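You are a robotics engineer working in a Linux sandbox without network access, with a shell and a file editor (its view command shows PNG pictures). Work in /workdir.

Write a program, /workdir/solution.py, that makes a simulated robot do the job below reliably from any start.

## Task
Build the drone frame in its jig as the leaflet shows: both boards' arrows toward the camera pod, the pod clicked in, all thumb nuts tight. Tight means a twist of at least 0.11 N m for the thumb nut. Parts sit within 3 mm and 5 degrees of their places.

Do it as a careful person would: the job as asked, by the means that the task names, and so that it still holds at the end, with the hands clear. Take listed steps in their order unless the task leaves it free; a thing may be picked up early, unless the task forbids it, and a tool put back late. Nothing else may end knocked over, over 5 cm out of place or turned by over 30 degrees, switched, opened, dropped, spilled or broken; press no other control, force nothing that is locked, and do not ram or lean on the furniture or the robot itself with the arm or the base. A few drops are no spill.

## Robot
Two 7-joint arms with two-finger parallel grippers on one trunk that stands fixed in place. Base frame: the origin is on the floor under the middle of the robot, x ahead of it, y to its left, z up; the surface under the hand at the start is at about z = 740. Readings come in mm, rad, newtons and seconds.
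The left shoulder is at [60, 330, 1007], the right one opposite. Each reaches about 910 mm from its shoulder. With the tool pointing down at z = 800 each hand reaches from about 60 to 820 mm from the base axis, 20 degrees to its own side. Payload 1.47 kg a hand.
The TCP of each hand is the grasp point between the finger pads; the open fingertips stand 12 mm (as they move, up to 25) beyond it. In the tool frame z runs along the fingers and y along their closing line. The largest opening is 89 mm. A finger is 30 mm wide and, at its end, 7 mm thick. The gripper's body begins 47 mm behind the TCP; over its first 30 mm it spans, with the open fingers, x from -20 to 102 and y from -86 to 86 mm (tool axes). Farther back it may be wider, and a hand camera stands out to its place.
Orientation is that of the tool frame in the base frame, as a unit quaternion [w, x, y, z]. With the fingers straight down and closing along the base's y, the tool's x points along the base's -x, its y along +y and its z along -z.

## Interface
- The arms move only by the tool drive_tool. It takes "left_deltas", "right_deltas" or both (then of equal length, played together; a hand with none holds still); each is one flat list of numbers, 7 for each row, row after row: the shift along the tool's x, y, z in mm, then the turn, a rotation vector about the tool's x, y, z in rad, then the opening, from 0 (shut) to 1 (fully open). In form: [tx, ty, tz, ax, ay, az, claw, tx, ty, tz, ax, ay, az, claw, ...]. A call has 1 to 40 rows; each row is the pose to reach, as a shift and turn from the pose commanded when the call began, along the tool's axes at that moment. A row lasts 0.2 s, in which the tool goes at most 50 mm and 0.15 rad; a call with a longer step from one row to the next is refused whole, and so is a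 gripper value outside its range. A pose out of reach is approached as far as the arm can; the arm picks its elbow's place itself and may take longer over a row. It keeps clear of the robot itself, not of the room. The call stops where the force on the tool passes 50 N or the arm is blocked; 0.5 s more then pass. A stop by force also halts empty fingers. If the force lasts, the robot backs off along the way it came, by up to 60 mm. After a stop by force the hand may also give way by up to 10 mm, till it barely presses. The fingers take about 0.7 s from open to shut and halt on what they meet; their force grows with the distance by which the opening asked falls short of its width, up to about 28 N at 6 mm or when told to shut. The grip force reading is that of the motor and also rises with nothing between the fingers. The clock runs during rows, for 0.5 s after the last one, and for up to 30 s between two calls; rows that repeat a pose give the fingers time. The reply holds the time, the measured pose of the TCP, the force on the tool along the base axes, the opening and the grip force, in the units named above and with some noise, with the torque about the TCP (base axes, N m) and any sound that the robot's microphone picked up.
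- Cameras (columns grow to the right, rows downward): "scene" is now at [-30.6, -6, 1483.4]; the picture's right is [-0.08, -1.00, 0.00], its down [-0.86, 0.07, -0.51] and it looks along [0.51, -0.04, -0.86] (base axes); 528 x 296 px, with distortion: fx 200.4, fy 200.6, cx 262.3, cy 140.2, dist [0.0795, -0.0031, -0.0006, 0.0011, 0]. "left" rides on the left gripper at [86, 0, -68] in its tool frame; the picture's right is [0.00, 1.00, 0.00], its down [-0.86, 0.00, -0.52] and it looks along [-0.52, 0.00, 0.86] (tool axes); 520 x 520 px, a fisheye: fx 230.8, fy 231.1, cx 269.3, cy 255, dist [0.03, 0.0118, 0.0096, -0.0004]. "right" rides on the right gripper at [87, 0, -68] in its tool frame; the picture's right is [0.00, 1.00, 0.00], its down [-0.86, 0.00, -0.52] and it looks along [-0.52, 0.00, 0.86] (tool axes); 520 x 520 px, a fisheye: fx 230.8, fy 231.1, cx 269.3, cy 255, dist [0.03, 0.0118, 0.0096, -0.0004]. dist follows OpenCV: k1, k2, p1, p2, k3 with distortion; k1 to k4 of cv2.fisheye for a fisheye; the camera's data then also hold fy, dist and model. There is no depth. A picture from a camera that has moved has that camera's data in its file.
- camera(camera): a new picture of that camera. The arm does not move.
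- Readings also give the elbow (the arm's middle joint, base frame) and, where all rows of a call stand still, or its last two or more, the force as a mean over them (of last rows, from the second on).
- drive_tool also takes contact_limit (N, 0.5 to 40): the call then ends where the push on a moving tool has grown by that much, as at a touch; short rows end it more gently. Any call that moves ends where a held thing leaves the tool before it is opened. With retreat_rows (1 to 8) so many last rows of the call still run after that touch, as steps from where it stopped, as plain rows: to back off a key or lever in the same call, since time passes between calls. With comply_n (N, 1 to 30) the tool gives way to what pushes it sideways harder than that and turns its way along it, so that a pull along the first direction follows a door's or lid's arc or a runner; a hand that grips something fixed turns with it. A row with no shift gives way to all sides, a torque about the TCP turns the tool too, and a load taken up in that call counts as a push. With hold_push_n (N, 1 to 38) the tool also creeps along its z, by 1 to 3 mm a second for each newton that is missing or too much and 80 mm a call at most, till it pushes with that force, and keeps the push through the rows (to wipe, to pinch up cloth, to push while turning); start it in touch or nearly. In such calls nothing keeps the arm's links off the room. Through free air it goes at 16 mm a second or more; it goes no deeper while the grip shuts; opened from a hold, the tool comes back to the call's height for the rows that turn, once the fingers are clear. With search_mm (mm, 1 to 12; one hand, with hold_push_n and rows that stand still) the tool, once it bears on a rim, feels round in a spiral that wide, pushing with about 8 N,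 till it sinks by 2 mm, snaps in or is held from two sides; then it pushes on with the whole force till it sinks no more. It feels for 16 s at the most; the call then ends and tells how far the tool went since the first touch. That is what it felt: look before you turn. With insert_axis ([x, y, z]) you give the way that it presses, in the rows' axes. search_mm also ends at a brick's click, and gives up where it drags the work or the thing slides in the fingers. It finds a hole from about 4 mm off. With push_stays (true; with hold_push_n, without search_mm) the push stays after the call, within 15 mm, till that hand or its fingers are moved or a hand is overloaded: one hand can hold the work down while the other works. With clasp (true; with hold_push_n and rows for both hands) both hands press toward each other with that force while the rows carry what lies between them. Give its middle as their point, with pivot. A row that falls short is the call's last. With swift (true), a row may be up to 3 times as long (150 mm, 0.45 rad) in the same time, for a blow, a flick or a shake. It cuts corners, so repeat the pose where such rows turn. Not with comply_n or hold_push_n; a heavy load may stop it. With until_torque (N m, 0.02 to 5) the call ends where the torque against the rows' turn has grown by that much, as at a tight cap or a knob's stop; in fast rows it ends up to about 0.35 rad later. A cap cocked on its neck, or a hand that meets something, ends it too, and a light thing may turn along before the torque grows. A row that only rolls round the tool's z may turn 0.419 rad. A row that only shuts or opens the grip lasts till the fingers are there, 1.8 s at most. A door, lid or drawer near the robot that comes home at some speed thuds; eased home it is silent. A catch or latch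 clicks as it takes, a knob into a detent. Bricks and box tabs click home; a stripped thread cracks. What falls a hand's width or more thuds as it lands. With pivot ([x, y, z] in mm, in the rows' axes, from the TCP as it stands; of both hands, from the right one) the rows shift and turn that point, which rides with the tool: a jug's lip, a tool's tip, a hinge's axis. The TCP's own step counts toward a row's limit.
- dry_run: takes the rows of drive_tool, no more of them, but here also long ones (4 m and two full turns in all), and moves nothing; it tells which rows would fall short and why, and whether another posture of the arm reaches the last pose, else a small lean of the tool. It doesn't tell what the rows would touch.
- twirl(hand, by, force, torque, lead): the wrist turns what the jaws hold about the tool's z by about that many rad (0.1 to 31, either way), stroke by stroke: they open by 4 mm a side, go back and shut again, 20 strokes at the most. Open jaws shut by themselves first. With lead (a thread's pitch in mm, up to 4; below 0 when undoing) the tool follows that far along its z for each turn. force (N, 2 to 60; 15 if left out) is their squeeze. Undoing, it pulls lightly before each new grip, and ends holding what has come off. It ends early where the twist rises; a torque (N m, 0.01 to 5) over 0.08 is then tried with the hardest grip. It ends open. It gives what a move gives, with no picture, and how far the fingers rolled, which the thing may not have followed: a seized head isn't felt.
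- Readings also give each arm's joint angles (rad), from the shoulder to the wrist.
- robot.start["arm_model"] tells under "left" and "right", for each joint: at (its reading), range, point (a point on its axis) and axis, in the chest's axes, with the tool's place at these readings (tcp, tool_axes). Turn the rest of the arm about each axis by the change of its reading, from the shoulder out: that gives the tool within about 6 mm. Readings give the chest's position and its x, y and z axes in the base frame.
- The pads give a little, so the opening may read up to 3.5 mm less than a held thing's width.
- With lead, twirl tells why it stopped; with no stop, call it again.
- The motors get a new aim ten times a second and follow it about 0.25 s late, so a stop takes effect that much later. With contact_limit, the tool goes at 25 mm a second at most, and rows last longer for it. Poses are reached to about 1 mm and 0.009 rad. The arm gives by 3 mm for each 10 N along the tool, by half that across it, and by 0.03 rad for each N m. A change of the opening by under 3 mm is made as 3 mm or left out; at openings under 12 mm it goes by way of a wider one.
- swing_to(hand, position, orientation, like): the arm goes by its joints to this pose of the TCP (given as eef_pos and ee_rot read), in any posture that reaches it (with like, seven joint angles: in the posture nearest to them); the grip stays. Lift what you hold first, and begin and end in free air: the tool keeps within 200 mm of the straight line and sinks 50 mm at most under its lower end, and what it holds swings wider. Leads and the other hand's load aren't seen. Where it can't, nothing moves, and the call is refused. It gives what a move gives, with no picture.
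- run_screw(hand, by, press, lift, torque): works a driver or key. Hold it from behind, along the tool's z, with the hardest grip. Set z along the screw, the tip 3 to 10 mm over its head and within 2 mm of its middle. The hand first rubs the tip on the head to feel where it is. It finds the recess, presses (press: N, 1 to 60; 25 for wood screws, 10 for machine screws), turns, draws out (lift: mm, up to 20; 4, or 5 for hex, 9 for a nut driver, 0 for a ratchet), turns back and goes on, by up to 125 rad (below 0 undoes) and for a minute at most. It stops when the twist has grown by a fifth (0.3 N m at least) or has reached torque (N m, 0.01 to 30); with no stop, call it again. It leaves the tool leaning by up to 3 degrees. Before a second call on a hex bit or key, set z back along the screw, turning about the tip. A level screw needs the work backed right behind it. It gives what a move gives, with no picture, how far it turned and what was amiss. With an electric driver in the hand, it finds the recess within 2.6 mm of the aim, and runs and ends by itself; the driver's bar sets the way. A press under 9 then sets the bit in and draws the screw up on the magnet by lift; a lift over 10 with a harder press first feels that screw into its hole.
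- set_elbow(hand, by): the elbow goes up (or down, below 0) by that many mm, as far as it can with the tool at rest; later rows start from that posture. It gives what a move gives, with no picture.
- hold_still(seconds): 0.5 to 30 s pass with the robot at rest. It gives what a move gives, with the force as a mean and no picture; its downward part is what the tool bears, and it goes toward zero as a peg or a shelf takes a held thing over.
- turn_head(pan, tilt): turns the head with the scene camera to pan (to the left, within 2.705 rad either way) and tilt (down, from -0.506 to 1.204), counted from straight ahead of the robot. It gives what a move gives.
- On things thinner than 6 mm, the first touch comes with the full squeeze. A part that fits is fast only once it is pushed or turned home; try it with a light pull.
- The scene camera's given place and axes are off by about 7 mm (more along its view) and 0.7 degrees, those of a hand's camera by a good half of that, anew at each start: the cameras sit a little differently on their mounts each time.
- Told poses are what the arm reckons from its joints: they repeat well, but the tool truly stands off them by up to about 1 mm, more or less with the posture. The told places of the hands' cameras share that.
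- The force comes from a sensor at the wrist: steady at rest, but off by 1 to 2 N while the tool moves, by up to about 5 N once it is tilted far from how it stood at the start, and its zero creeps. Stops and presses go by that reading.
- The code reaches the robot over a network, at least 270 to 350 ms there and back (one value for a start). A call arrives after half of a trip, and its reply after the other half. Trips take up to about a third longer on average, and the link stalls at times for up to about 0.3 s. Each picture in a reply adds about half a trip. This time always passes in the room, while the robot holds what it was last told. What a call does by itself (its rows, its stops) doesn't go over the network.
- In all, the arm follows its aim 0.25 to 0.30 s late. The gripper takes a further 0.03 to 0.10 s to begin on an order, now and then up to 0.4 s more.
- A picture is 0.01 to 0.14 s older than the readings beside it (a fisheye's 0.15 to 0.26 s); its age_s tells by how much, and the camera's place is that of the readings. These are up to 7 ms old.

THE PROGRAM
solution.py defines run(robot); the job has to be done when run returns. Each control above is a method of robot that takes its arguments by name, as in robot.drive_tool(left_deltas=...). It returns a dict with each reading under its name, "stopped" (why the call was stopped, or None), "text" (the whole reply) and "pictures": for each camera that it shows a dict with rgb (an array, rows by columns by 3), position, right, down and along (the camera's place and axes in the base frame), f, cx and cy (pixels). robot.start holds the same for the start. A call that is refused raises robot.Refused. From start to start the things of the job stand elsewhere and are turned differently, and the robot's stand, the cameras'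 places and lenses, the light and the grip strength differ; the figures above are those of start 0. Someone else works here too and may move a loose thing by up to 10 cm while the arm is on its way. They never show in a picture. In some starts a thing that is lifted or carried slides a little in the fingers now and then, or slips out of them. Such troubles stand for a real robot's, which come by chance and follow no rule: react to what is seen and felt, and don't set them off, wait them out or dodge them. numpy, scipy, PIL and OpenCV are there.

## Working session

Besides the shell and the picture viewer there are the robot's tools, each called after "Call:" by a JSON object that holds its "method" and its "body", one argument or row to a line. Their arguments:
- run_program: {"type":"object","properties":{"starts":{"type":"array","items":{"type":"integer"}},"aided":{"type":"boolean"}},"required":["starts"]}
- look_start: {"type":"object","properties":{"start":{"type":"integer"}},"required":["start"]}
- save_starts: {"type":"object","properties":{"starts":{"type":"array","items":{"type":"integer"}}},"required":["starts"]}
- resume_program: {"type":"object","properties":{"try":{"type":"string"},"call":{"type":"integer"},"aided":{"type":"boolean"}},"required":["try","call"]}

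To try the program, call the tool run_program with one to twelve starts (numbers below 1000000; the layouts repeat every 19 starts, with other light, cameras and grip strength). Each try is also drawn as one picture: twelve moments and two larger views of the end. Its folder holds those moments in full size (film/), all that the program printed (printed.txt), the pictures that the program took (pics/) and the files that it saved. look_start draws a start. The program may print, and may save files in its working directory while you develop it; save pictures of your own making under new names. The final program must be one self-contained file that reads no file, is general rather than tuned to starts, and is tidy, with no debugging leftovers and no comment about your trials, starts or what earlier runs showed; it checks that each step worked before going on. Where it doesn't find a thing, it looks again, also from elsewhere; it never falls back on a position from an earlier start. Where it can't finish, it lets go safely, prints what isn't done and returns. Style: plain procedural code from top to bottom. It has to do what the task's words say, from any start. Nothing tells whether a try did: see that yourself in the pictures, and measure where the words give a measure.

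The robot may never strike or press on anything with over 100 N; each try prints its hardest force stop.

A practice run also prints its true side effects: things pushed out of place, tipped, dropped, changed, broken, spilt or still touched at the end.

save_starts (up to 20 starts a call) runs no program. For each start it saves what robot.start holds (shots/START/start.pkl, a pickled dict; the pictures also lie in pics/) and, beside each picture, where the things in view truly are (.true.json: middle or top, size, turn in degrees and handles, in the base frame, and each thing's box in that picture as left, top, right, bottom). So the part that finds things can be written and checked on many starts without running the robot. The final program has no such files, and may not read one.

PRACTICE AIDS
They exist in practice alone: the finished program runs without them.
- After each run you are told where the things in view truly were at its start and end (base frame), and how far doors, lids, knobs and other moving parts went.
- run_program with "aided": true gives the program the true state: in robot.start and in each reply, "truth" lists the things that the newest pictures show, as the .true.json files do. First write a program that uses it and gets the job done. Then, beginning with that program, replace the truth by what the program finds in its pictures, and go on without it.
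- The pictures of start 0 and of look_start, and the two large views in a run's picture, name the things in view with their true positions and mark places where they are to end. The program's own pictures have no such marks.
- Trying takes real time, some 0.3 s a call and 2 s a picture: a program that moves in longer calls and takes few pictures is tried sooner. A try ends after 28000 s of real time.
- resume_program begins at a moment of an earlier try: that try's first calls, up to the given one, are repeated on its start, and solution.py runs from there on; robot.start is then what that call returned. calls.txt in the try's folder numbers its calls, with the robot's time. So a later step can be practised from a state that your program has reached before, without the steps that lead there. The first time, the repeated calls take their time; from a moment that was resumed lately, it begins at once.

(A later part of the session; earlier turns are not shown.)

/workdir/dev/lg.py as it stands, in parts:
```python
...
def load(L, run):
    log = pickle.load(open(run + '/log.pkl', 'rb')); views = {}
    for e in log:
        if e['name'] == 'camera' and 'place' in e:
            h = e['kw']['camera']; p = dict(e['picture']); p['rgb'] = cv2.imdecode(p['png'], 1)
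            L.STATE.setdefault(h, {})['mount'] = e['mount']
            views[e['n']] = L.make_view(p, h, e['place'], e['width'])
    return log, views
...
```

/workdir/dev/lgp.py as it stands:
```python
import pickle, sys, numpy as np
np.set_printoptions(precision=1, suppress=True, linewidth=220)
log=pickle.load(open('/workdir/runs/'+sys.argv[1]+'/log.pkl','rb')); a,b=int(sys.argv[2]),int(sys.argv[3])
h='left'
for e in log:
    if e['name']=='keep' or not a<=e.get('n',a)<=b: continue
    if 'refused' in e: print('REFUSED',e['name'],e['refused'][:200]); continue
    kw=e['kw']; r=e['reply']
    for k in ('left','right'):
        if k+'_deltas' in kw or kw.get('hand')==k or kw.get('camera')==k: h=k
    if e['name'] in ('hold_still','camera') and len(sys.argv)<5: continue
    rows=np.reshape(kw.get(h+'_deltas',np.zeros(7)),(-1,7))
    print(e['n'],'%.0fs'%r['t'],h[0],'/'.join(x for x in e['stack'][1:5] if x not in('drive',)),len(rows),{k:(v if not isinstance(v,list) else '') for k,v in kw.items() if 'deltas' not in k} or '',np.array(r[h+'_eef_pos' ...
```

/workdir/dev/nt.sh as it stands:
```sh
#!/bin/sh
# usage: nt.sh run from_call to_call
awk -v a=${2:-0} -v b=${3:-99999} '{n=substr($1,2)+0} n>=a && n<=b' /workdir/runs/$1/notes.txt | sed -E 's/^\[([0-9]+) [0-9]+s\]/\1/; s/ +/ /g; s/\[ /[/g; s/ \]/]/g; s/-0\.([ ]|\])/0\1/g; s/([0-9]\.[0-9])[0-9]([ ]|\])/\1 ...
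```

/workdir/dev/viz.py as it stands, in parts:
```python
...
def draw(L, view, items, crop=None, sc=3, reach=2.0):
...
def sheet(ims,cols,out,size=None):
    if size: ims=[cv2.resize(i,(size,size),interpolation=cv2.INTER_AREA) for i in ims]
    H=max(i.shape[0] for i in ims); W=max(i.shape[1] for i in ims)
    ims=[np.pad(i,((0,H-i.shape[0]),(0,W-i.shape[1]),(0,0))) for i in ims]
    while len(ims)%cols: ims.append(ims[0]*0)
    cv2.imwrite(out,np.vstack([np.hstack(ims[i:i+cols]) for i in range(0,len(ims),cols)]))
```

View /workdir/runs/020_start42/film.png

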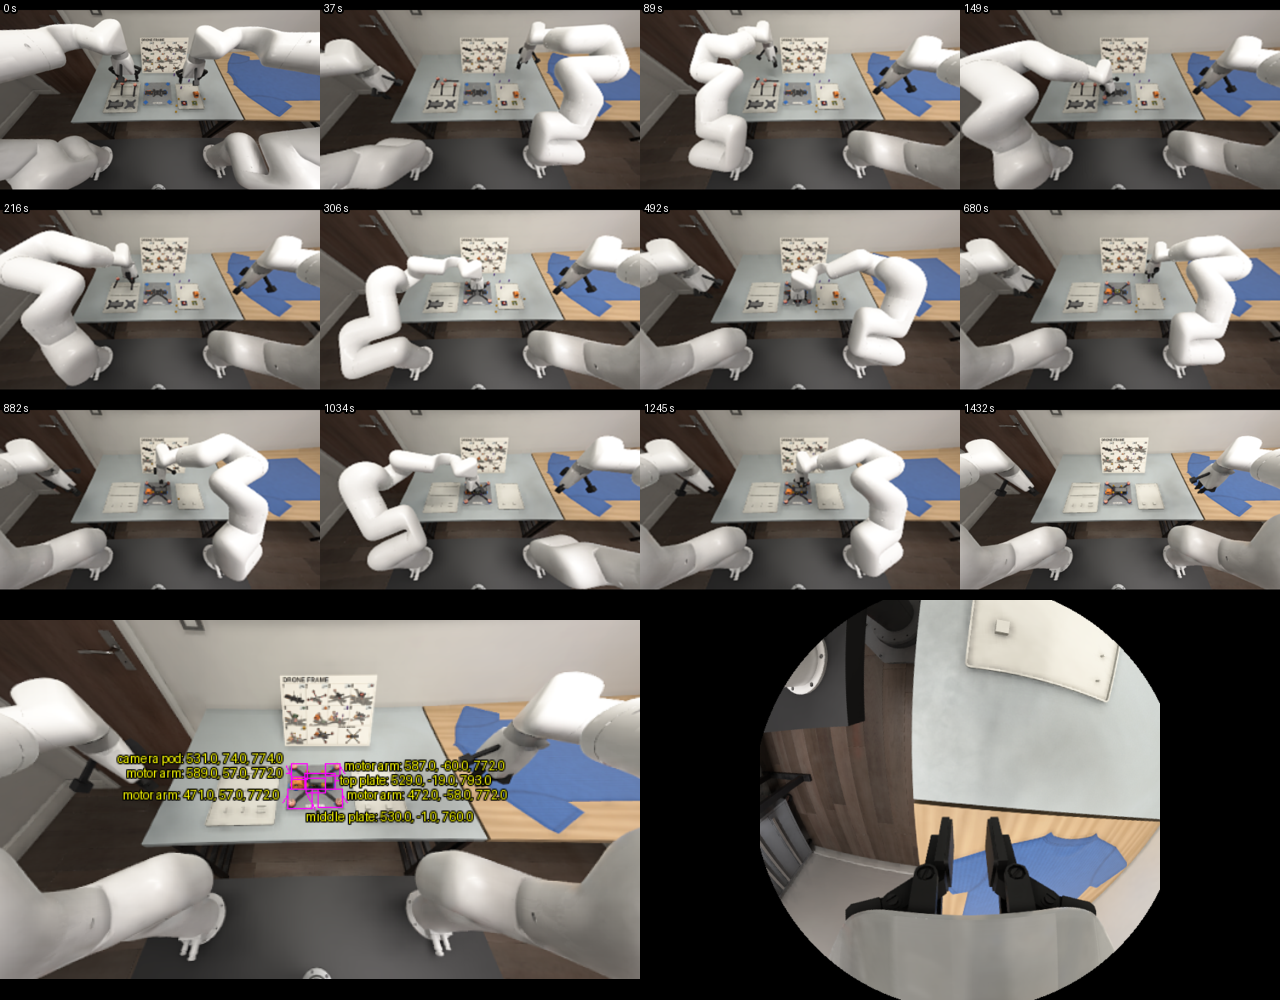

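```bash
cd /workdir && sh dev/nt.sh 020_start49 0 999 200 | grep -v "frame \[" | tail -n 75; grep survey runs/020_start49/notes.txt | tail -4 | cut -c1-400
```

```text
200 take speed controller right (474.3 -228.5 754.4 | 91.8 t0.0) x 0 yaw 0 lean 0 cost 8.2 
203 seen (474.3 -228.4 754.6 | 91.8 t0.0) 0.7 203 0.78
206 shut 41.3 [0.4 -0.1 0.] tips -4.59
210 in hand [0.4 -0.1 0.1 0.0 0.0 -0.2] 0.7 g 27.3
213 in hand [0.6 -0.1 -0.0 0.0 -0.0 -0.2] 0.7 g 27.6
215 down [0.5 -0.0 -0.0] [0. -0.5 -0.3] 
219 seated [-0.4 -0.5 2.1 0.0 -0.1 0.2] (0.5 205)
222 take flight controller right (477.2 -310.3 754.0 | 92.0 t0.0) x 0 yaw 0 lean 0 cost 5.6 
225 seen (477.3 -310.2 753.8 | 92.0 t0.0) 0.8 177 0.9
228 shut 37.4 [0.3 -0.3 -0.2] tips -5.16
232 in hand [0.5 -0.1 -0.3 0.1 -0.6 -0.9] 0.6 g 27.9
235 in hand [0.4 -0.1 -0.1 0.1 -0.2 -0.9] 0.7 g 27.5
237 down [0.1 -0.4 -0.2] [0.3 0. -0.3] 
241 seated [-0.3 0.0 1.8 0.0 -0.1 0.1] (0.6 179)
244 take camera pod right (544.0 -217.2 747.0 | 14.4 t0.0) x -3 yaw 180 lean 0 cost 0.0 
247 seen (544.4 -217.4 744.8 | 13.3 t0.0) 0.7 128 0.76
250 shut 32.8 [0.7 -0.4 0.2] tips 11.77
254 in hand [0.1 0.2 -0.4 -0.0 0 0.1] 0.7 g 27.5
257 in hand [0.7 -0.0 -1.1 0 0.1 -0.0] 0.6 g 27.4
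260 pod 18 [1.3 1.0 -0.0] [-6.8 -6. 18.7] 
261 pod 26 [0.5 0.6 -0.7] [-10.7 -9.3 26.3] snap
261 pod 34 [0.5 0.6 -0.7] [-10.7 -9.3 26.3] snap
265 seated [0.4 0.2 1.1 -0.1 0.0 0.7] (0.6 128)
266 not arrived right (619.1 -307.3 865.0 | 60.0 t0.0) (618.3 -307.9 847.9 | 60.1 t0.1) [-0.0 0.4 0.1 1.8 -0.0 0.8 -0.9]
269 changed spacer (649.1 -255.3 740.3 | -0.0 t0.0) -> ['(736.4 -227.1 741.2 | -0.0 t0.0)', '(642.7 -256.3 741.7 | 0.0 t0.0)', '(695.0 -140.9 739.9 | -0.0 t0.0)', '(774.6 -118.1 739.1 | -0.0 t0.0)']
272 take spacer right (695.0 -140.9 739.9 | -105.0 t0.0) x 0 yaw 0 lean 0 cost 0.7 
275 seen (695.3 -142.3 742.0 | -105.0 t0.0) 0.7 55 0.72
278 shut 10.9 [0.3 -0.3 0.3] tips 13.39
282 in hand [0. -0.0 1.1 -0.0 0.0 0.] 0.8 g 27.7
285 in hand [-0.1 -0.0 1.0 -0.0 -0.1 0.] 0.8 g 27.9
287 down [0.8 -0.0 -0.7] [0.1 -0.2 0.] 
291 seated [0.1 0.0 2.1 0 0.0 0.] (0.5 52)
294 changed spacer (636.7 -262.5 738.8 | -0.0 t0.0) -> ['(643.3 -253.9 741.4 | -0.0 t0.0)', '(736.4 -227.1 741.2 | -0.0 t0.0)', '(774.6 -118.1 739.1 | -0.0 t0.0)']
297 take spacer right (643.3 -253.9 741.4 | 105.0 t0.0) x 0 yaw 0 lean 0 cost 0.7 
300 seen (643.6 -255.0 746.3 | 105.0 t0.0) 0.8 55 0.94
303 shut 10.9 [0.2 -0.7 0.3] tips 12.1
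307 in hand [-0.2 0.1 0.1 0 -0.1 0.] 0.9 g 28.1
310 in hand [0.0 0.0 0.1 -0.0 0.2 0.] 0.9 g 27.7
312 down [0.0 0.1 -0.4] [-0.1 -0.4 0.1] 
316 seated [0.0 -0.2 1.3 0.1 0. 0] (0.7 52)
319 take spacer right (736.4 -227.1 741.2 | -165.0 t0.0) x 0 yaw 0 lean 0 cost 0.7 
322 seen (736.5 -227.8 740.3 | -165.0 t0.0) 0.8 53 0.81
325 shut 10.9 [0.3 -0.3 0.] tips 15.49
329 in hand [0.0 0.0 0.5 0.0 8.9 0.] 0.6 g 28.1
332 in hand [-0.2 0.1 -0.3 -0.0 -0.0 0.] 0.7 g 27.6
335 in hand [-0.1 0.0 -0.1 -0.0 -0.0 0.] 0.8 g 27.7
337 down [0.0 -0.3 0.0] [0.3 -0.1 -0.1] 
341 seated [0.0 -0.2 1.4 0.0 0. 0.] (0.6 51)
344 take spacer right (774.6 -118.1 739.1 | 45.0 t0.0) x 0 yaw 0 lean 11 cost 7.6 
347 seen (773.1 -119.9 741.1 | 45.0 t0.0) 0.8 60 0.78
350 shut 11.3 [0.2 -0.5 0.1] tips 17.78
354 in hand [-0.2 -0.0 -0.1 0.0 -0.0 0.] 0.8 g 28.2
357 in hand [-0.0 -0.1 -0.3 0.0 0.1 0] 0.8 g 27.8
359 down [-0.3 -0.0 0.5] [-0.4 -0.6 -0.2] 
363 seated [0.0 0.5 2.7 -0.1 0.0 0] (0.6 56)
367 take top plate left (467.4 350.8 753.2 | 90.0 t0.0) x 0 yaw 180 lean 0 cost 7.3 
370 seen (467.7 350.9 753.4 | 90.0 t0.0) 0.7 281 0.85
373 shut 56.2 [0.4 -0.4 0.6] tips -4.51
377 in hand [-0.7 0.0 0.2 -0.0 -0.2 0.4] 0.9 g 26.7
380 in hand [-0.6 0.1 0.2 -0.0 -0.2 0.3] 0.7 g 27.1
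382 down [0.4 -0.0 0.5] [0.6 -0.1 1.4] 
386 seated [-0.3 0.2 -0.0 -0.0 -0.0 -0.2] (0.7 281)
390 take thumb nut right (558.4 -283.7 739.1 | -180.0 t0.0) x 0 yaw 0 lean 0 cost 1.0 
393 seen (560.0 -285.7 745.2 | -180.0 t0.0) 0.9 54 0.75
396 shut 14.8 [0.5 -0.6 0.2] tips 1.94
400 in hand [-0.3 0.1 -0.8 0. 0.0 0.] 0.6 g 28.2
403 in hand [-0.2 0.1 -0.6 0 0.1 0] 0.7 g 27.4
405 down [0.5 0.4 1.1] [-0.4 -0.9 2.8] 
409 seated [0.2 -0.2 0.4 0.0 0.0 0] (0.8 54)
412 changed thumb nut (396.0 -212.9 736.6 | -0.0 t0.0) -> ['(400.3 -212.0 733.4 | -0.0 t0.0)', '(622.9 -203.2 738.1 | -0.0 t0.0)', '(547.0 -333.9 741.5 | -0.0 t0.0)']
415 changed thumb nut (622.9 -203.2 738.1 | -0.0 t0.0) -> ['(618.1 -202.4 733.1 | -0.0 t0.0)', '(400.3 -212.0 733.4 | -0.0 t0.0)', '(547.0 -333.9 741.5 | -0.0 t0.0)']
418 changed thumb nut (547.0 -333.9 741.5 | -0.0 t0.0) -> ['(548.3 -327.9 736.9 | 0.0 t0.0)', '(616.2 -195.5 740.2 | -0.0 t0.0)', '(400.3 -212.0 733.4 | -0.0 t0.0)']
421 changed thumb nut (616.2 -195.5 740.2 | -0.0 t0.0) -> ['(613.5 -203.7 741.4 | 0.0 t0.0)', '(548.3 -327.9 736.9 | 0.0 t0.0)', '(400.3 -212.0 733.4 | -0.0 t0.0)']
424 changed thumb nut (548.3 -327.9 736.9 | 0.0 t0.0) -> ['(553.6 -333.2 733.6 | -0.0 t0.0)', '(620.8 -198.5 737.3 | -0.0 t0.0)', '(397.3 -208.8 734.9 | 0.0 t0.0)']
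427 changed thumb nut (620.8 -198.5 737.3 | -0.0 t0.0) -> ['(612.8 -199.8 737.2 | 0.0 t0.0)', '(397.3 -208.8 734.9 | 0.0 t0.0)']
[33 54s] survey right {'speed co': ['(474.3 -228.5 754.4 | 91.8 t0.0)'], 'flight c': ['(477.2 -310.3 754.0 | 92.0 t0.0)'], 'camera p': ['(544.0 -217.2 747.0 | 14.4 t0.0)'], 'spacer': ['(695.0 -140.9 739.9 | -0.0 t0.0)', '(774.6 -118.1 739.1 | -0.0 t0.0)', '(736.4 -227.1 741.2 | -0.0 t0.0)', '(643.1 -255.4 748.8 | -0.0 t0.0)'], 'thumb nu': ['(399.9 -212.8 740.4 | 0.0 t0.0)', '(547.8 -332.5 746.5 | 
[64 112s] survey left {'motor ar': ['(743.1 206.6 740.7 | -103.2 t1.5)', '(547.8 255.5 752.6 | 0.3 t0.0)', '(720.3 442.5 743.1 | -93.4 t15.8)', '(547.9 197.3 752.6 | 0.0 t3.9)'], 'middle p': ['(467.5 214.4 753.1 | 0.1 t0.0)'], 'speed co': ['(474.3 -228.5 754.4 | 91.8 t0.0)'], 'flight c': ['(477.2 -310.3 754.0 | 92.0 t0.0)'], 'camera p': ['(544.0 -217.2 747.0 | 14.4 t0.0)'], 'spacer': ['(695.0 -140
```

```bash
cd /workdir && for r in 41 42 44; do echo == $r; sh dev/nt.sh 020_start$r 0 520 150 | grep -v "frame \[\|stroke\|turned\|step\|slow" | awk '/in hand/{ if ($0 ~ /\] 0\.[0-6] /) print; next} /seen/{ if ($0 ~ /\) 0\.[0-6] /) print; next} /shut|down/{next} {print}' | cut -c1-110 | awk '/take/{printf "\n%s", $0; next} {printf " ;%s", $0}' | sed 's/take //' ; echo; done
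```

```text
== 41

62 motor arm left (665.3 87.5 741.4 | 108.3 t0.0) x 72 yaw 180 lean 0 cost 4.4  ;67 touched, tips 0.5 [-0.2 0. 0.7] feel 2.5 ;82 seated [0.6 -0.1 1.7 -0.0 0.1 0.1] (0.7 241)
87 motor arm left (441.8 204.6 753.1 | -1.2 t0.0) x 72 yaw 0 lean 11 cost 4.5  ;106 seated [0.3 0.1 -0.8 -0.0 0.3 0.0] (0.7 243)
109 motor arm left (443.1 263.1 753.7 | -1.2 t0.0) x 72 yaw 180 lean 0 cost 3.0  ;128 seated [0.3 -0.2 2.4 -0.0 0.1 0.0] (0.7 241)
131 motor arm left (444.7 321.6 753.2 | -1.8 t0.0) x 72 yaw 180 lean 0 cost 2.7  ;150 seated [0.5 -0.5 1.9 -0.0 0.0 0.1] (0.7 241)
153 middle plate left (360.2 165.4 753.0 | 178.8 t0.0) x 0 yaw 0 lean 0 cost 8.4  ;156 seen (360.0 166.4 753.1 | 178.6 t0.0) 0.6 282 0.9 ;172 seated [0.9 -0.4 -0.4 -0.0 0.3 0.4] (0.7 284)
176 speed controller right (367.6 -259.7 753.5 | 90.1 t0.0) x 0 yaw 0 lean 0 cost 10.6  ;192 search [0.9 -0.1 0.0] [-2.2 0.3 8.3] None ;196 seated [-0.0 -0.4 0.8 0.0 0 1.6] (0.7 205) ;197 not arrived right (367.5 -281.5 865.0 | -89.7 t0.0) (365.0 -281.2 862.2 | -90.0 t0.4) [0.1 -0.3 0.0 2.7 0.
== 42

62 motor arm left (674.9 184.1 740.2 | 87.3 t0.0) x 72 yaw 0 lean 0 cost 6.1  ;67 touched, tips 1.1 [0.9 0.5 3.] feel 2.5 ;82 seated [-0.3 0.0 -1.0 -0.0 0.0 -0.1] (0.7 244)
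85 motor arm left (513.8 301.2 753.6 | 6.0 t0.0) x 72 yaw 180 lean 0 cost 5.4  ;104 seated [0.8 -0.7 2.8 -0.1 0.2 0.4] (0.7 242)
107 motor arm left (498.3 197.4 753.8 | 0.7 t0.0) x 72 yaw 180 lean 0 cost 2.7  ;126 seated [0.7 -0.2 2.0 -0.1 -0.0 -0.1] (0.8 241)
129 motor arm left (581.8 371.5 764.0 | -1.6 t11.0) x 46 yaw 180 lean -6 cost 3.7  ;148 seated [0.5 -0.6 1.6 0.1 0.1 0.1] (0.7 244)
151 middle plate left (417.9 214.4 753.4 | -179.9 t0.0) x 0 yaw 0 lean 0 cost 9.1  ;167 search [0.4 0.6 0.1] [-0.3 0.1 0.5] stopped in row 4 (left hand): it sank and bears again, or is held from ;171 seated [1.1 0.1 0.0 -0.1 0.4 -0.4] (0.8 284)
177 speed controller right (417.6 -209.8 753.3 | 89.8 t0.0) x 0 yaw 0 lean 0 cost 6.9  ;187 in hand [1.0 -0.0 5.7 0 0.3 -0.0] 0.5 g 26.9 ;190 in hand [0.9 -0.0 5.8 -0.0 0.3 0.0] 0.5 g 27.5 ;193 search [-4.6 -6.7 12.2] [3.9 -2.4 8.6] None ;194 redirected (530.3 1.7 786.6 | -90.2 t0.3) ;195 not arrived right (530.3 1.7 865.0 | -90.2 t0.3) (525.8 3.1 858.0 | -89.8 t0.7) [0.4 0.4 0.2 1.7 -0.1 0.9  ;198 in hand [0.9 -0.0 4.9 -0.0 -3.4 -0.0] 0.5 g 27.2 ;201 in hand [0.8 -0.0 5.0 -0.0 -3.3 -0.0] 0.5 g 27.5 ;204 search [-4.1 -5.3 10.3] [4.2 -4.3 8.8] None ;205 redirected (528.8 3.4 787.4 | -90.4 t3.3) ;206 not arrived right (528.8 3.4 865.0 | -90.4 t3.3) (523.5 5.8 858.8 | -90.2 t3.4) [0.4 0.4 0.1 1.7 -0.1 1. 2 ;209 in hand [1.1 -0.1 3.7 -0.0 -4.7 -0.0] 0.5 g 27.1 ;212 in hand [0.7 -0.0 4.0 -0.0 -8.4 -0.0] 0.5 g 27.3 ;215 in hand [1.1 -0.1 3.7 -0.0 -4.7 -0.0] 0.5 g 26.9 ;218 search [1.4 -1.2 9.5] [-0.5 0. 1.8] stopped in row 4 (right hand): it sank and bears again, or is held fro ;219 redirected rest (446.5 -0.2 776.2 | 180.0 t4.8) ;222 in hand [0.9 -0.0 3.5 -0.0 -8.6 -0.0] 0.6 g 26.9
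229 speed controller right (444.5 -1.1 750.5 | -0.5 t0.0) x 0 yaw 0 lean 0 cost 11.2  ;234 touched, tips 0.0 [-1.2 -1. 4.] feel 2.5 ;241 redirected rest (427.5 -0.2 782.3 | -179.8 t29.7)
251 speed controller right (442.1 -1.2 750.5 | 0.4 t0.0) x 0 yaw 0 lean 0 cost 12.4  ;256 touched, tips 1.1 [-0.6 -0.2 0.9] feel 2.5 ;271 seated [-0.1 0.0 0.4 0.0 -0.0 -0.2] (0.7 205)
274 flight controller right (417.5 -291.4 752.8 | 90.0 t0.0) x 0 yaw 0 lean 0 cost 5.4  ;293 seated [-0.1 0.2 0.4 -0.0 -0.0 -0.6] (0.6 179)
296 camera pod right (500.2 -319.3 744.5 | -176.0 t0.0) x -3 yaw 0 lean 0 cost 0.0  ;312 pod 18 [0.7 -0.2 -0.7] [-6.9 -6.5 18.]  ;313 pod 26 [0.1 -0.7 -2.0] [-11.9 -11.3 26.5] snap ;313 pod 34 [0.1 -0.7 -2.0] [-11.9 -11.3 26.5] snap ;317 seated [-0.8 -0.0 -1.5 -0.0 -0.2 -0.0] (0.7 135) ;318 not arrived right (682.4 -152.8 865.0 | -120.0 t0.0) (682.4 -152.4 850.4 | -120.0 t0.1) [0.2 0.7 0.0 1.3 -
321 spacer right (652.4 -204.8 738.6 | 60.0 t0.0) x 0 yaw 0 lean 0 cost 0.7  ;340 seated [-0.0 0.0 0.5 0.0 0. 0.] (0.6 51)
343 spacer right (571.9 -206.0 741.6 | 105.0 t0.0) x 0 yaw 0 lean 0 cost 0.7  ;362 seated [0.0 -0.2 1.6 0.0 -0.0 0] (0.8 52)
367 spacer right (659.4 -290.9 740.4 | -165.0 t0.0) x 0 yaw 0 lean 0 cost 0.5  ;386 seated [-0.0 -0.4 -1.0 0.1 -0.0 0] (0.8 51)
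389 spacer right (741.4 -161.4 737.7 | -15.0 t0.0) x -8 yaw 0 lean 0 cost 2.3  ;408 seated [0.0 -0.1 1.2 0.0 -0.0 0] (0.6 54)
412 top plate left (418.1 350.8 753.5 | 89.9 t0.0) x 0 yaw 0 lean 0 cost 6.9  ;422 in hand [-0.5 0.1 -0.5 -0.0 0.7 0.4] 0.6 g 26.6 ;431 seated [0.1 -0.2 0.6 0.0 0.4 0.2] (0.6 281)
436 thumb nut right (402.6 -150.3 740.2 | 90.0 t0.0) x 9 yaw 0 lean 0 cost 3.5  ;455 seated [0.0 -0.1 -0.3 0.0 0.0 0] (1.0 54)
458 thumb nut right (461.4 -382.2 739.2 | 90.0 t0.0) x -9 yaw 0 lean 0 cost 1.6  ;477 seated [-0.0 0.1 0.0 0. 0.0 0.] (1.0 54)
480 thumb nut right (347.9 -137.6 737.4 | 105.0 t0.0) x 0 yaw 0 lean 0 cost 0.9  ;499 seated [-0.3 0.7 -0.4 -0.0 -0.0 0] (1.0 54)
502 thumb nut right (462.8 -174.2 740.2 | 90.0 t0.0) x -9 yaw 0 lean 0 cost 3.8 
== 44
 ;62 changed motor arm (704.7 308.9 739.1 | 104.1 t0.0) -> ['(493.9 418.5 756.6 | -0.7 t2.2)', '(706.4 307.0 765 ;65 changed motor arm (706.4 307.0 765.5 | 104.4 t11.8) -> ['(705.1 309.4 738.8 | 104.2 t0.0)', '(493.9 418.5 7
68 motor arm left (493.9 418.5 756.6 | -0.7 t2.2) x 46 yaw 180 lean -6 cost 3.7  ;87 seated [0.5 0.1 2.8 0.2 0.0 -0.6] (0.7 244)
90 motor arm left (705.1 309.4 738.8 | 104.2 t0.0) x 72 yaw 0 lean 0 cost 4.2  ;95 touched, tips 1.3 [-0.4 0.3 1.3] feel 2.5 ;110 seated [-0.1 -0.6 -0.6 0. 0.0 0.3] (0.8 240)
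113 motor arm left (494.2 302.3 753.5 | 0.6 t0.0) x 72 yaw 180 lean 0 cost 3.6  ;132 seated [0.7 0.1 2.1 0.1 0.3 0.2] (0.7 240)
135 motor arm left (534.3 204.6 751.2 | 20.2 t10.6) x 113.4 yaw 90 lean 0 cost 8.6 rest
152 motor arm left (342.2 37.0 739.6 | 75.4 t0.0) x 72 yaw 0 lean 0 cost 3.1  ;157 touched, tips 1.6 [-0.4 -0.2 1.6] feel 2.5 ;172 seated [-0.1 -0.0 -0.9 -0.0 0.0 0.0] (0.7 244)
175 middle plate left (412.4 261.7 752.5 | 179.7 t0.0) x 0 yaw 0 lean 0 cost 4.7  ;194 seated [0.8 0.3 -0.1 0. 0.4 -0.1] (0.8 284)
200 speed controller right (445.8 -289.9 753.9 | -179.9 t0.0) x 0 yaw 0 lean 0 cost 6.8  ;219 seated [-0.5 0.2 0.5 -0.0 -0.2 0.3] (0.7 205)
222 flight controller right (527.7 -290.0 753.6 | -179.8 t0.0) x 0 yaw 270 lean 0 cost 5.2  ;232 in hand [1.6 0.2 4.5 -0.0 -1.1 -0.0] 0.6 g 27.5 ;241 seated [0.4 0.4 1.0 -0.0 -0.0 0.2] (0.8 179)
244 camera pod right (526.4 -217.7 745.7 | 74.5 t0.0) x -3 yaw 180 lean 0 cost 1.5  ;260 pod 18 [1.2 1.2 0.6] [-7.5 -7. 18.4]  ;261 pod 26 [0.7 1.0 -0.3] [-10.7 -10.1 24.6] snap ;261 pod 34 [0.7 1.0 -0.3] [-10.7 -10.1 24.6] snap ;265 seated [0.2 0.4 0.4 -0.1 0.0 0.5] (0.5 128) ;266 not arrived right (612.1 -266.7 865.0 | 60.0 t0.0) (610.7 -268.3 847.2 | 59.9 t0.1) [0.3 0.4 -0.2 1.8 0.1 
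269 spacer right (642.1 -214.8 741.0 | -120.0 t0.0) x 0 yaw 0 lean 0 cost 0.8  ;285 search [-0.8 -4.1 -1.0] [-0.9 -0.4 0.4] stopped in row 4 (right hand): it sank and bears again, or is held ;289 seated [-0.0 1.2 -0.8 -0.3 -0.0 0.] (0.4 51)
292 spacer right (669.2 -120.4 740.0 | 105.0 t0.0) x 0 yaw 0 lean 0 cost 0.8  ;311 seated [0.1 0.2 3.6 -0.0 0.0 0.] (0.7 51) ;314 changed spacer (410.7 -85.3 742.6 | -0.0 t0.0) -> ['(415.5 -87.4 744.4 | 0.0 t0.0)', '(734.2 -151.0 739.2 
317 spacer right (415.5 -87.4 744.4 | -120.0 t0.0) x 0 yaw 0 lean 0 cost 0.5  ;336 seated [0.1 0.6 2.0 -0.2 0.0 0.] (0.8 51)
339 spacer right (734.2 -151.0 739.2 | -30.0 t0.0) x 0 yaw 0 lean 6 cost 1.1  ;358 seated [0.0 -0.2 2.1 0.0 0.0 0] (0.6 55)
362 top plate left (413.5 398.3 752.9 | 89.3 t0.0) x 0 yaw 0 lean 0 cost 7.6  ;378 search [-1.0 1.5 0.7] [-0.1 -0.5 2.3] stopped in row 4 (left hand): it sank and bears again, or is held fr ;382 seated [0.6 0.0 0.5 -0.0 0.3 -0.6] (0.6 281) ;388 not arrived right (559.3 -58.1 865.0 | -120.0 t0.0) (559.1 -60.7 865.5 | -120.3 t0.2) [0.5 0.4 -0.0 1.7 0.
391 thumb nut right (533.8 -102.2 741.3 | 60.0 t0.0) x -9 yaw 0 lean 0 cost 3.5  ;410 seated [0.0 -0.0 0.9 0.0 0.0 0] (1.0 54) ;413 changed thumb nut (465.2 -238.0 739.3 | 0.0 t0.0) -> ['(463.9 -231.2 739.5 | -0.0 t0.0)', '(460.2 -101.5 7 ;416 changed thumb nut (460.2 -101.5 739.9 | -0.0 t0.0) -> ['(462.6 -105.1 738.2 | -0.0 t0.0)', '(463.9 -231.2  ;419 changed thumb nut (341.0 -279.5 737.0 | -0.0 t0.0) -> ['(469.2 -226.9 738.1 | -0.0 t0.0)', '(342.6 -275.6 
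422 thumb nut right (342.6 -275.6 739.9 | 105.0 t0.0) x 0 yaw 0 lean 0 cost 0.4  ;441 seated [0.0 0.3 1.2 -0.0 0.0 0] (0.9 54) ;444 changed thumb nut (469.2 -226.9 738.1 | -0.0 t0.0) -> ['(464.1 -231.8 742.2 | 0.0 t0.0)', '(460.4 -101.8 7
447 thumb nut right (460.4 -101.8 739.9 | 120.0 t0.0) x -9 yaw 0 lean 0 cost 3.4  ;466 seated [0.1 -0.7 2.4 0.1 0.0 0.] (1.0 54)
469 thumb nut right (464.1 -231.8 742.2 | 45.0 t0.0) x 0 yaw 0 lean 0 cost 0.6  ;488 seated [0.1 -0.5 2.4 0.0 0.0 0.] (1.0 54) ;492 nut 0 left [0.4 -0.5 1.6] (1.0 54) ;494 short -0.03
```

```bash
cd /workdir && python3 dev/lgp.py 020_start49 258 267 | cut -c1-190; echo; python3 dev/lgp.py 020_start44 274 287 | cut -c1-190; sh dev/nt.sh 020_start44 269 289; echo; python3 dev/lgp.py 020_start42 180 196 | cut -c1-190; sh dev/nt.sh 020_start42 160 200;  sh dev/nt.sh 020_start41 179 196; sh dev/nt.sh 020_start44 365 382
```

```text
258 460s r go/line_up/deliver 1  [580.8  71.  798.8] F [ 0.  -0.5 -0.3] Mz 0.02 w 32.8 g 27.6 J [ 0.5  0.8  0.3  1.3 -0.2  1.  -0.8]  
259 462s r go/touch_down/click_in 6 {'contact_limit': 12} [581.3  71.2 789.4] F [-1.6 -1.6  5.8] Mz 0.02 w 32.8 g 27.5 J [ 0.5  0.9  0.3  1.3 -0.2  1.  -0.8]  
260 465s r press_down/click_in/lower 10 {'hold_push_n': 18, 'insert_axis': ''} [582.1  71.6 788.9] F [-6.8 -6.  18.7] Mz 0.01 w 32.8 g 27.6 J [ 0.5  0.9  0.3  1.3 -0.2  1.  -0.8]  
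261 468s r press_down/click_in/lower 10 {'hold_push_n': 26, 'insert_axis': ''} [581.3  71.2 788.2] F [-10.7  -9.3  26.3] Mz 0.0 w 32.8 g 27.9 J [ 0.5  0.9  0.3  1.3 -0.2  1.  -0.8] snap 
262 470s r go/deliver/mount_one 1  [581.2  71.1 788.3] F [ 0.1 -0.4 -0.4] Mz 0.01 w 45.6 g 0.0 J [ 0.5  0.9  0.3  1.3 -0.2  1.  -0.8]  
263 472s r rise/deliver/mount_one 5  [580.7  70.3 847.7] F [ 0.1 -0.3 -0.2] Mz 0.01 w 45.6 g 0.1 J [ 0.5  0.8  0.3  1.3 -0.2  1.1 -0.8]  
266 481s r <genexpr>/fly/approach 11  [ 618.3 -307.9  847.9] F [ 0.1 -0.1 -0.6] Mz 0.01 w 88.9 g 0.2 J [-0.1  0.4  0.1  1.8 -0.1  0.9 -1. ]  
267 483s r <genexpr>/fly/approach 3  [ 620.  -306.8  864.9] F [ 0.5 -0.4 -0.1] Mz 0.01 w 88.9 g 0.0 J [-0.1  0.4  0.1  1.8 -0.1  0.9 -1. ]  

274 488s r go/touch_down/take 7 {'contact_limit': 5} [ 642.6 -215.3  779.9] F [-1.2 -1.1 -0.1] Mz 0.02 w 26.3 g 0.0 J [ 0.4  0.7 -0.2  1.7  0.2  0.8 -1. ]  
275 489s r go/take/mount_one 1  [ 642.6 -215.3  780.1] F [-1.2 -0.8 -0.3] Mz 0.01 w 11.1 g 27.5 J [ 0.4  0.7 -0.2  1.7  0.2  0.8 -1. ]  
276 491s r rise/take/mount_one 5  [ 642.7 -215.3  865.7] F [-1.5 -0.7 -1. ] Mz 0.0 w 11.1 g 27.4 J [ 0.4  0.5 -0.2  1.6  0.1  1.  -0.9]  
277 494s r <genexpr>/fly/line_up 12  [498.2  83.5 864.8] F [-1.5 -0.6 -0.7] Mz 0.01 w 11.1 g 27.9 J [ 1.1  0.6 -0.4  1.6  0.3  1.   1.4]  
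280 498s r <genexpr>/fly/line_up 3  [497.5  83.2 848.4] F [-0.9 -0.6 -0.3] Mz 0.01 w 11.1 g 27.8 J [ 1.1  0.6 -0.4  1.6  0.3  1.   1.4]  
283 501s r go/line_up/deliver 1  [497.3  84.4 848.2] F [-1.2 -0.7 -0.3] Mz 0.01 w 11.1 g 27.4 J [ 1.1  0.6 -0.4  1.6  0.3  1.   1.4]  
284 503s r go/touch_down/lower 13 {'contact_limit': 10} [498.1  84.  839.8] F [-1.6 -1.  -0.7] Mz 0.01 w 11.1 g 28.0 J [ 1.1  0.6 -0.4  1.6  0.3  1.   1.4]  stopped in row 5 (right hand): th
285 515s r press_down/lower/deliver 4 {'hold_push_n': 8, 'insert_axis': '', 'search_mm': 3} [496.5  79.7 801.6] F [-0.9 -0.4  0.4] Mz 0.01 w 11.1 g 28.4 J [ 1.   0.6 -0.3  1.7  0.3  0.8  1.4
286 516s r go/deliver/mount_one 1  [496.5  79.7 801.5] F [-1.  -0.8 -0.1] Mz 0.01 w 20.0 g 0.1 J [ 1.   0.6 -0.3  1.7  0.3  0.8  1.4]  
287 518s r rise/deliver/mount_one 4  [496.2  79.2 864.9] F [-0.8 -1.1 -0.5] Mz 0.02 w 20.0 g 0.1 J [ 1.1  0.5 -0.4  1.6  0.2  1.   1.4]  
269 take spacer right (642.1 -214.8 741.0 | -120.0 t0.0) x 0 yaw 0 lean 0 cost 0.8 
272 seen (642.3 -215.1 740.7 | -120.0 t0.0) 0.9 55 0.97
275 shut 11.1 [-1.2 -0.8 -0.3] tips 14.57
279 in hand [0.0 -0.0 -0.0 0.0 0.1 0.] 1.0 g 28.0
279 frame [-0.3 -1.1 -0.3] (0.6 136)
282 in hand [0.0 -0.0 -0.2 0.0 0.1 0] 1.0 g 28.7
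284 down [0.7 0.1 37.1] [-1.6 -1. -0.7] T
285 search [-0.8 -4.1 -1.0] [-0.9 -0.4 0.4] stopped in row 4 (right hand): it sank and bears again, or is held from two sides; the commanded pose is now the measured one
289 frame [-0.6 -0.4 -0.2] (0.3 115)
289 seated [-0.0 1.2 -0.8 -0.3 -0.0 0.] (0.4 51)

181 330s r go/take/mount_one 1  [ 417.1 -209.6  801.1] F [-0.2  0.   0.5] Mz -0.01 w 54.1 g 0.1 J [ 0.2  0.   0.2  2.6 -0.   0.6  1.9]  
182 332s r go/touch_down/take 7 {'contact_limit': 5} [ 417.4 -210.2  771.2] F [-0.4  0.2  0.5] Mz 0.0 w 54.1 g 0.1 J [ 0.2  0.1  0.1  2.6 -0.   0.5  1.9]  
183 334s r go/take/mount_one 1  [ 417.5 -210.2  771.5] F [-0.5  0.1  0.4] Mz -0.01 w 40.9 g 27.9 J [ 0.2  0.1  0.1  2.6 -0.   0.5  1.9]  
184 336s r rise/take/mount_one 6  [ 417.6 -209.4  865.1] F [-0.1 -0.1 -0.4] Mz -0.01 w 40.9 g 27.7 J [ 0.2 -0.1  0.2  2.5  0.   0.8  1.9]  
185 339s r <genexpr>/fly/line_up 8  [530.8   0.1 863.6] F [-0.2  0.  -0.2] Mz -0.01 w 40.9 g 26.9 J [ 0.4  0.5  0.3  1.7 -0.1  1.   2.3]  
188 343s r <genexpr>/fly/line_up 4  [529.5   1.9 813.3] F [-0.4 -0.1 -0.1] Mz -0.01 w 40.9 g 27.1 J [ 0.4  0.5  0.2  1.8 -0.2  0.8  2.3]  
191 347s r go/line_up/deliver 1  [529.6   1.9 813.6] F [-0.3  0.   0.1] Mz -0.02 w 40.9 g 27.3 J [ 0.4  0.5  0.2  1.8 -0.2  0.8  2.3]  
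192 350s r go/touch_down/lower 9 {'contact_limit': 10} [530.9   1.2 798.9] F [-0.2 -0.3  0.3] Mz -0.01 w 40.9 g 27.0 J [ 0.4  0.6  0.2  1.8 -0.2  0.8  2.3]  stopped in row 8 (right hand): th
193 360s r press_down/lower/deliver 4 {'hold_push_n': 8, 'insert_axis': '', 'search_mm': 3} [525.6  -5.1 798.9] F [ 3.9 -2.4  8.6] Mz 0.0 w 40.9 g 27.2 J [ 0.4  0.5  0.2  1.8 -0.2  0.8  2.3]
194 362s r rise/deliver/mount_one 5  [520.3  -3.8 858. ] F [-0.4 -0.1  0.2] Mz 0.0 w 40.9 g 26.8 J [ 0.4  0.4  0.2  1.8 -0.1  0.9  2.3]  
195 364s r <genexpr>/fly/line_up 3  [525.8   3.1 858. ] F [-0.1 -0.7  0.2] Mz -0.01 w 40.9 g 26.7 J [ 0.4  0.5  0.2  1.8 -0.1  0.9  2.3]  
196 365s r <genexpr>/fly/line_up 3  [530.5   1.5 865.2] F [-0.6  0.2  0.1] Mz -0.01 w 40.9 g 26.9 J [ 0.4  0.5  0.2  1.7 -0.1  1.   2.3]  
161 in hand [-0.3 0.1 0.3 -0.1 -0.2 0.7] 0.8 g 27.1
161 frame [0.1 -1.7 0.7] (0.9 233)
164 in hand [-0.1 0.1 0.2 -0.1 -0.2 0.7] 0.8 g 27.2
166 down [0.8 -0.2 42.5] [-0.4 0.3 0.7] T
167 search [0.4 0.6 0.1] [-0.3 0.1 0.5] stopped in row 4 (left hand): it sank and bears again, or is held from two sides; the commanded pose is now the measured one
171 frame [0.4 -1.3 0.3] (0.8 406)
171 seated [1.1 0.1 0.0 -0.1 0.4 -0.4] (0.8 284)
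177 take speed controller right (417.6 -209.8 753.3 | 89.8 t0.0) x 0 yaw 0 lean 0 cost 6.9 
180 seen (417.5 -210.0 753.1 | 89.8 t0.0) 0.9 203 0.99
183 shut 40.9 [-0.5 0.1 0.4] tips -5.46
187 in hand [1.0 -0.0 5.7 0 0.3 -0.0] 0.5 g 26.9
187 frame [1.4 -0.7 -0.2] (0.6 165)
190 in hand [0.9 -0.0 5.8 -0.0 0.3 0.0] 0.5 g 27.5
192 down [0.6 -0.4 12.2] [-0.2 -0.3 0.3] T
193 search [-4.6 -6.7 12.2] [3.9 -2.4 8.6] None
194 redirected (530.3 1.7 786.6 | -90.2 t0.3)
195 not arrived right (530.3 1.7 865.0 | -90.2 t0.3) (525.8 3.1 858.0 | -89.8 t0.7) [0.4 0.4 0.2 1.7 -0.1 0.9 2.2]
198 in hand [0.9 -0.0 4.9 -0.0 -3.4 -0.0] 0.5 g 27.2
198 frame [1.7 0.7 -0.4] (0.6 183)
179 seen (367.7 -259.5 753.7 | 90.1 t0.0) 0.9 203 0.95
182 shut 41.2 [-0.2 -0.4 0.2] tips -4.66
186 in hand [-0.2 -0.0 0.3 0.0 0.0 -0.4] 0.8 g 24.8
186 frame [1.0 0.8 -0.9] (0.7 191)
189 in hand [-0.2 -0.0 0.4 0.0 0.0 -0.3] 0.8 g 24.6
191 down [0.7 0.3 14.9] [-0.3 -0.7 -0.1] T
192 search [0.9 -0.1 0.0] [-2.2 0.3 8.3] None
196 frame [0.6 0.6 0.5] (0.7 327)
196 seated [-0.0 -0.4 0.8 0.0 0 1.6] (0.7 205)
365 seen (414.0 398.9 753.1 | 89.6 t0.0) 0.8 281 0.89
368 shut 55.9 [-0.1 -0.5 1.7] tips -4.92
372 in hand [-0.3 0.0 -0.2 -0.1 0.3 0.3] 0.7 g 27.0
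372 frame [-1.5 -1.4 0.0] (0.0 0)
375 in hand [-0.3 0.1 -0.2 -0.0 0.3 0.3] 0.7 g 27.0
377 down [1.4 0.6 13.1] [-0.4 -0.3 1.9] T
378 search [-1.0 1.5 0.7] [-0.1 -0.5 2.3] stopped in row 4 (left hand): it sank and bears again, or is held from two sides; the commanded pose is now the measured one
382 frame [-1.1 -0.3 -0.1] (0.6 52)
382 seated [0.6 0.0 0.5 -0.0 0.3 -0.6] (0.6 281)
```

```bash
cd /workdir/dev && export OMP_NUM_THREADS=1 OPENBLAS_NUM_THREADS=1 && cat > t28.py <<'E'
import lib as L, lg, viz, numpy as np, sys, cv2
log,views=lg.load(L,'/workdir/runs/020_start42'); ims=[]
puts=[e for e in log if e.get('what')=='put' and e['plan']['kind']=='speed controller']
for n in (187,190,198,212,222,240):
    n=max(k for k in views if k<=n); p=min(puts,key=lambda e:abs(e['n']-n))['plan']; v=views[n]
    ims.append(viz.draw(L,v,[('speed controller',v['tool']@p['held'])],sc=3,crop=190))
viz.sheet(ims,3,'/workdir/tmp/a.png')
E
python3 t28.py
```

```text
(no output)
```

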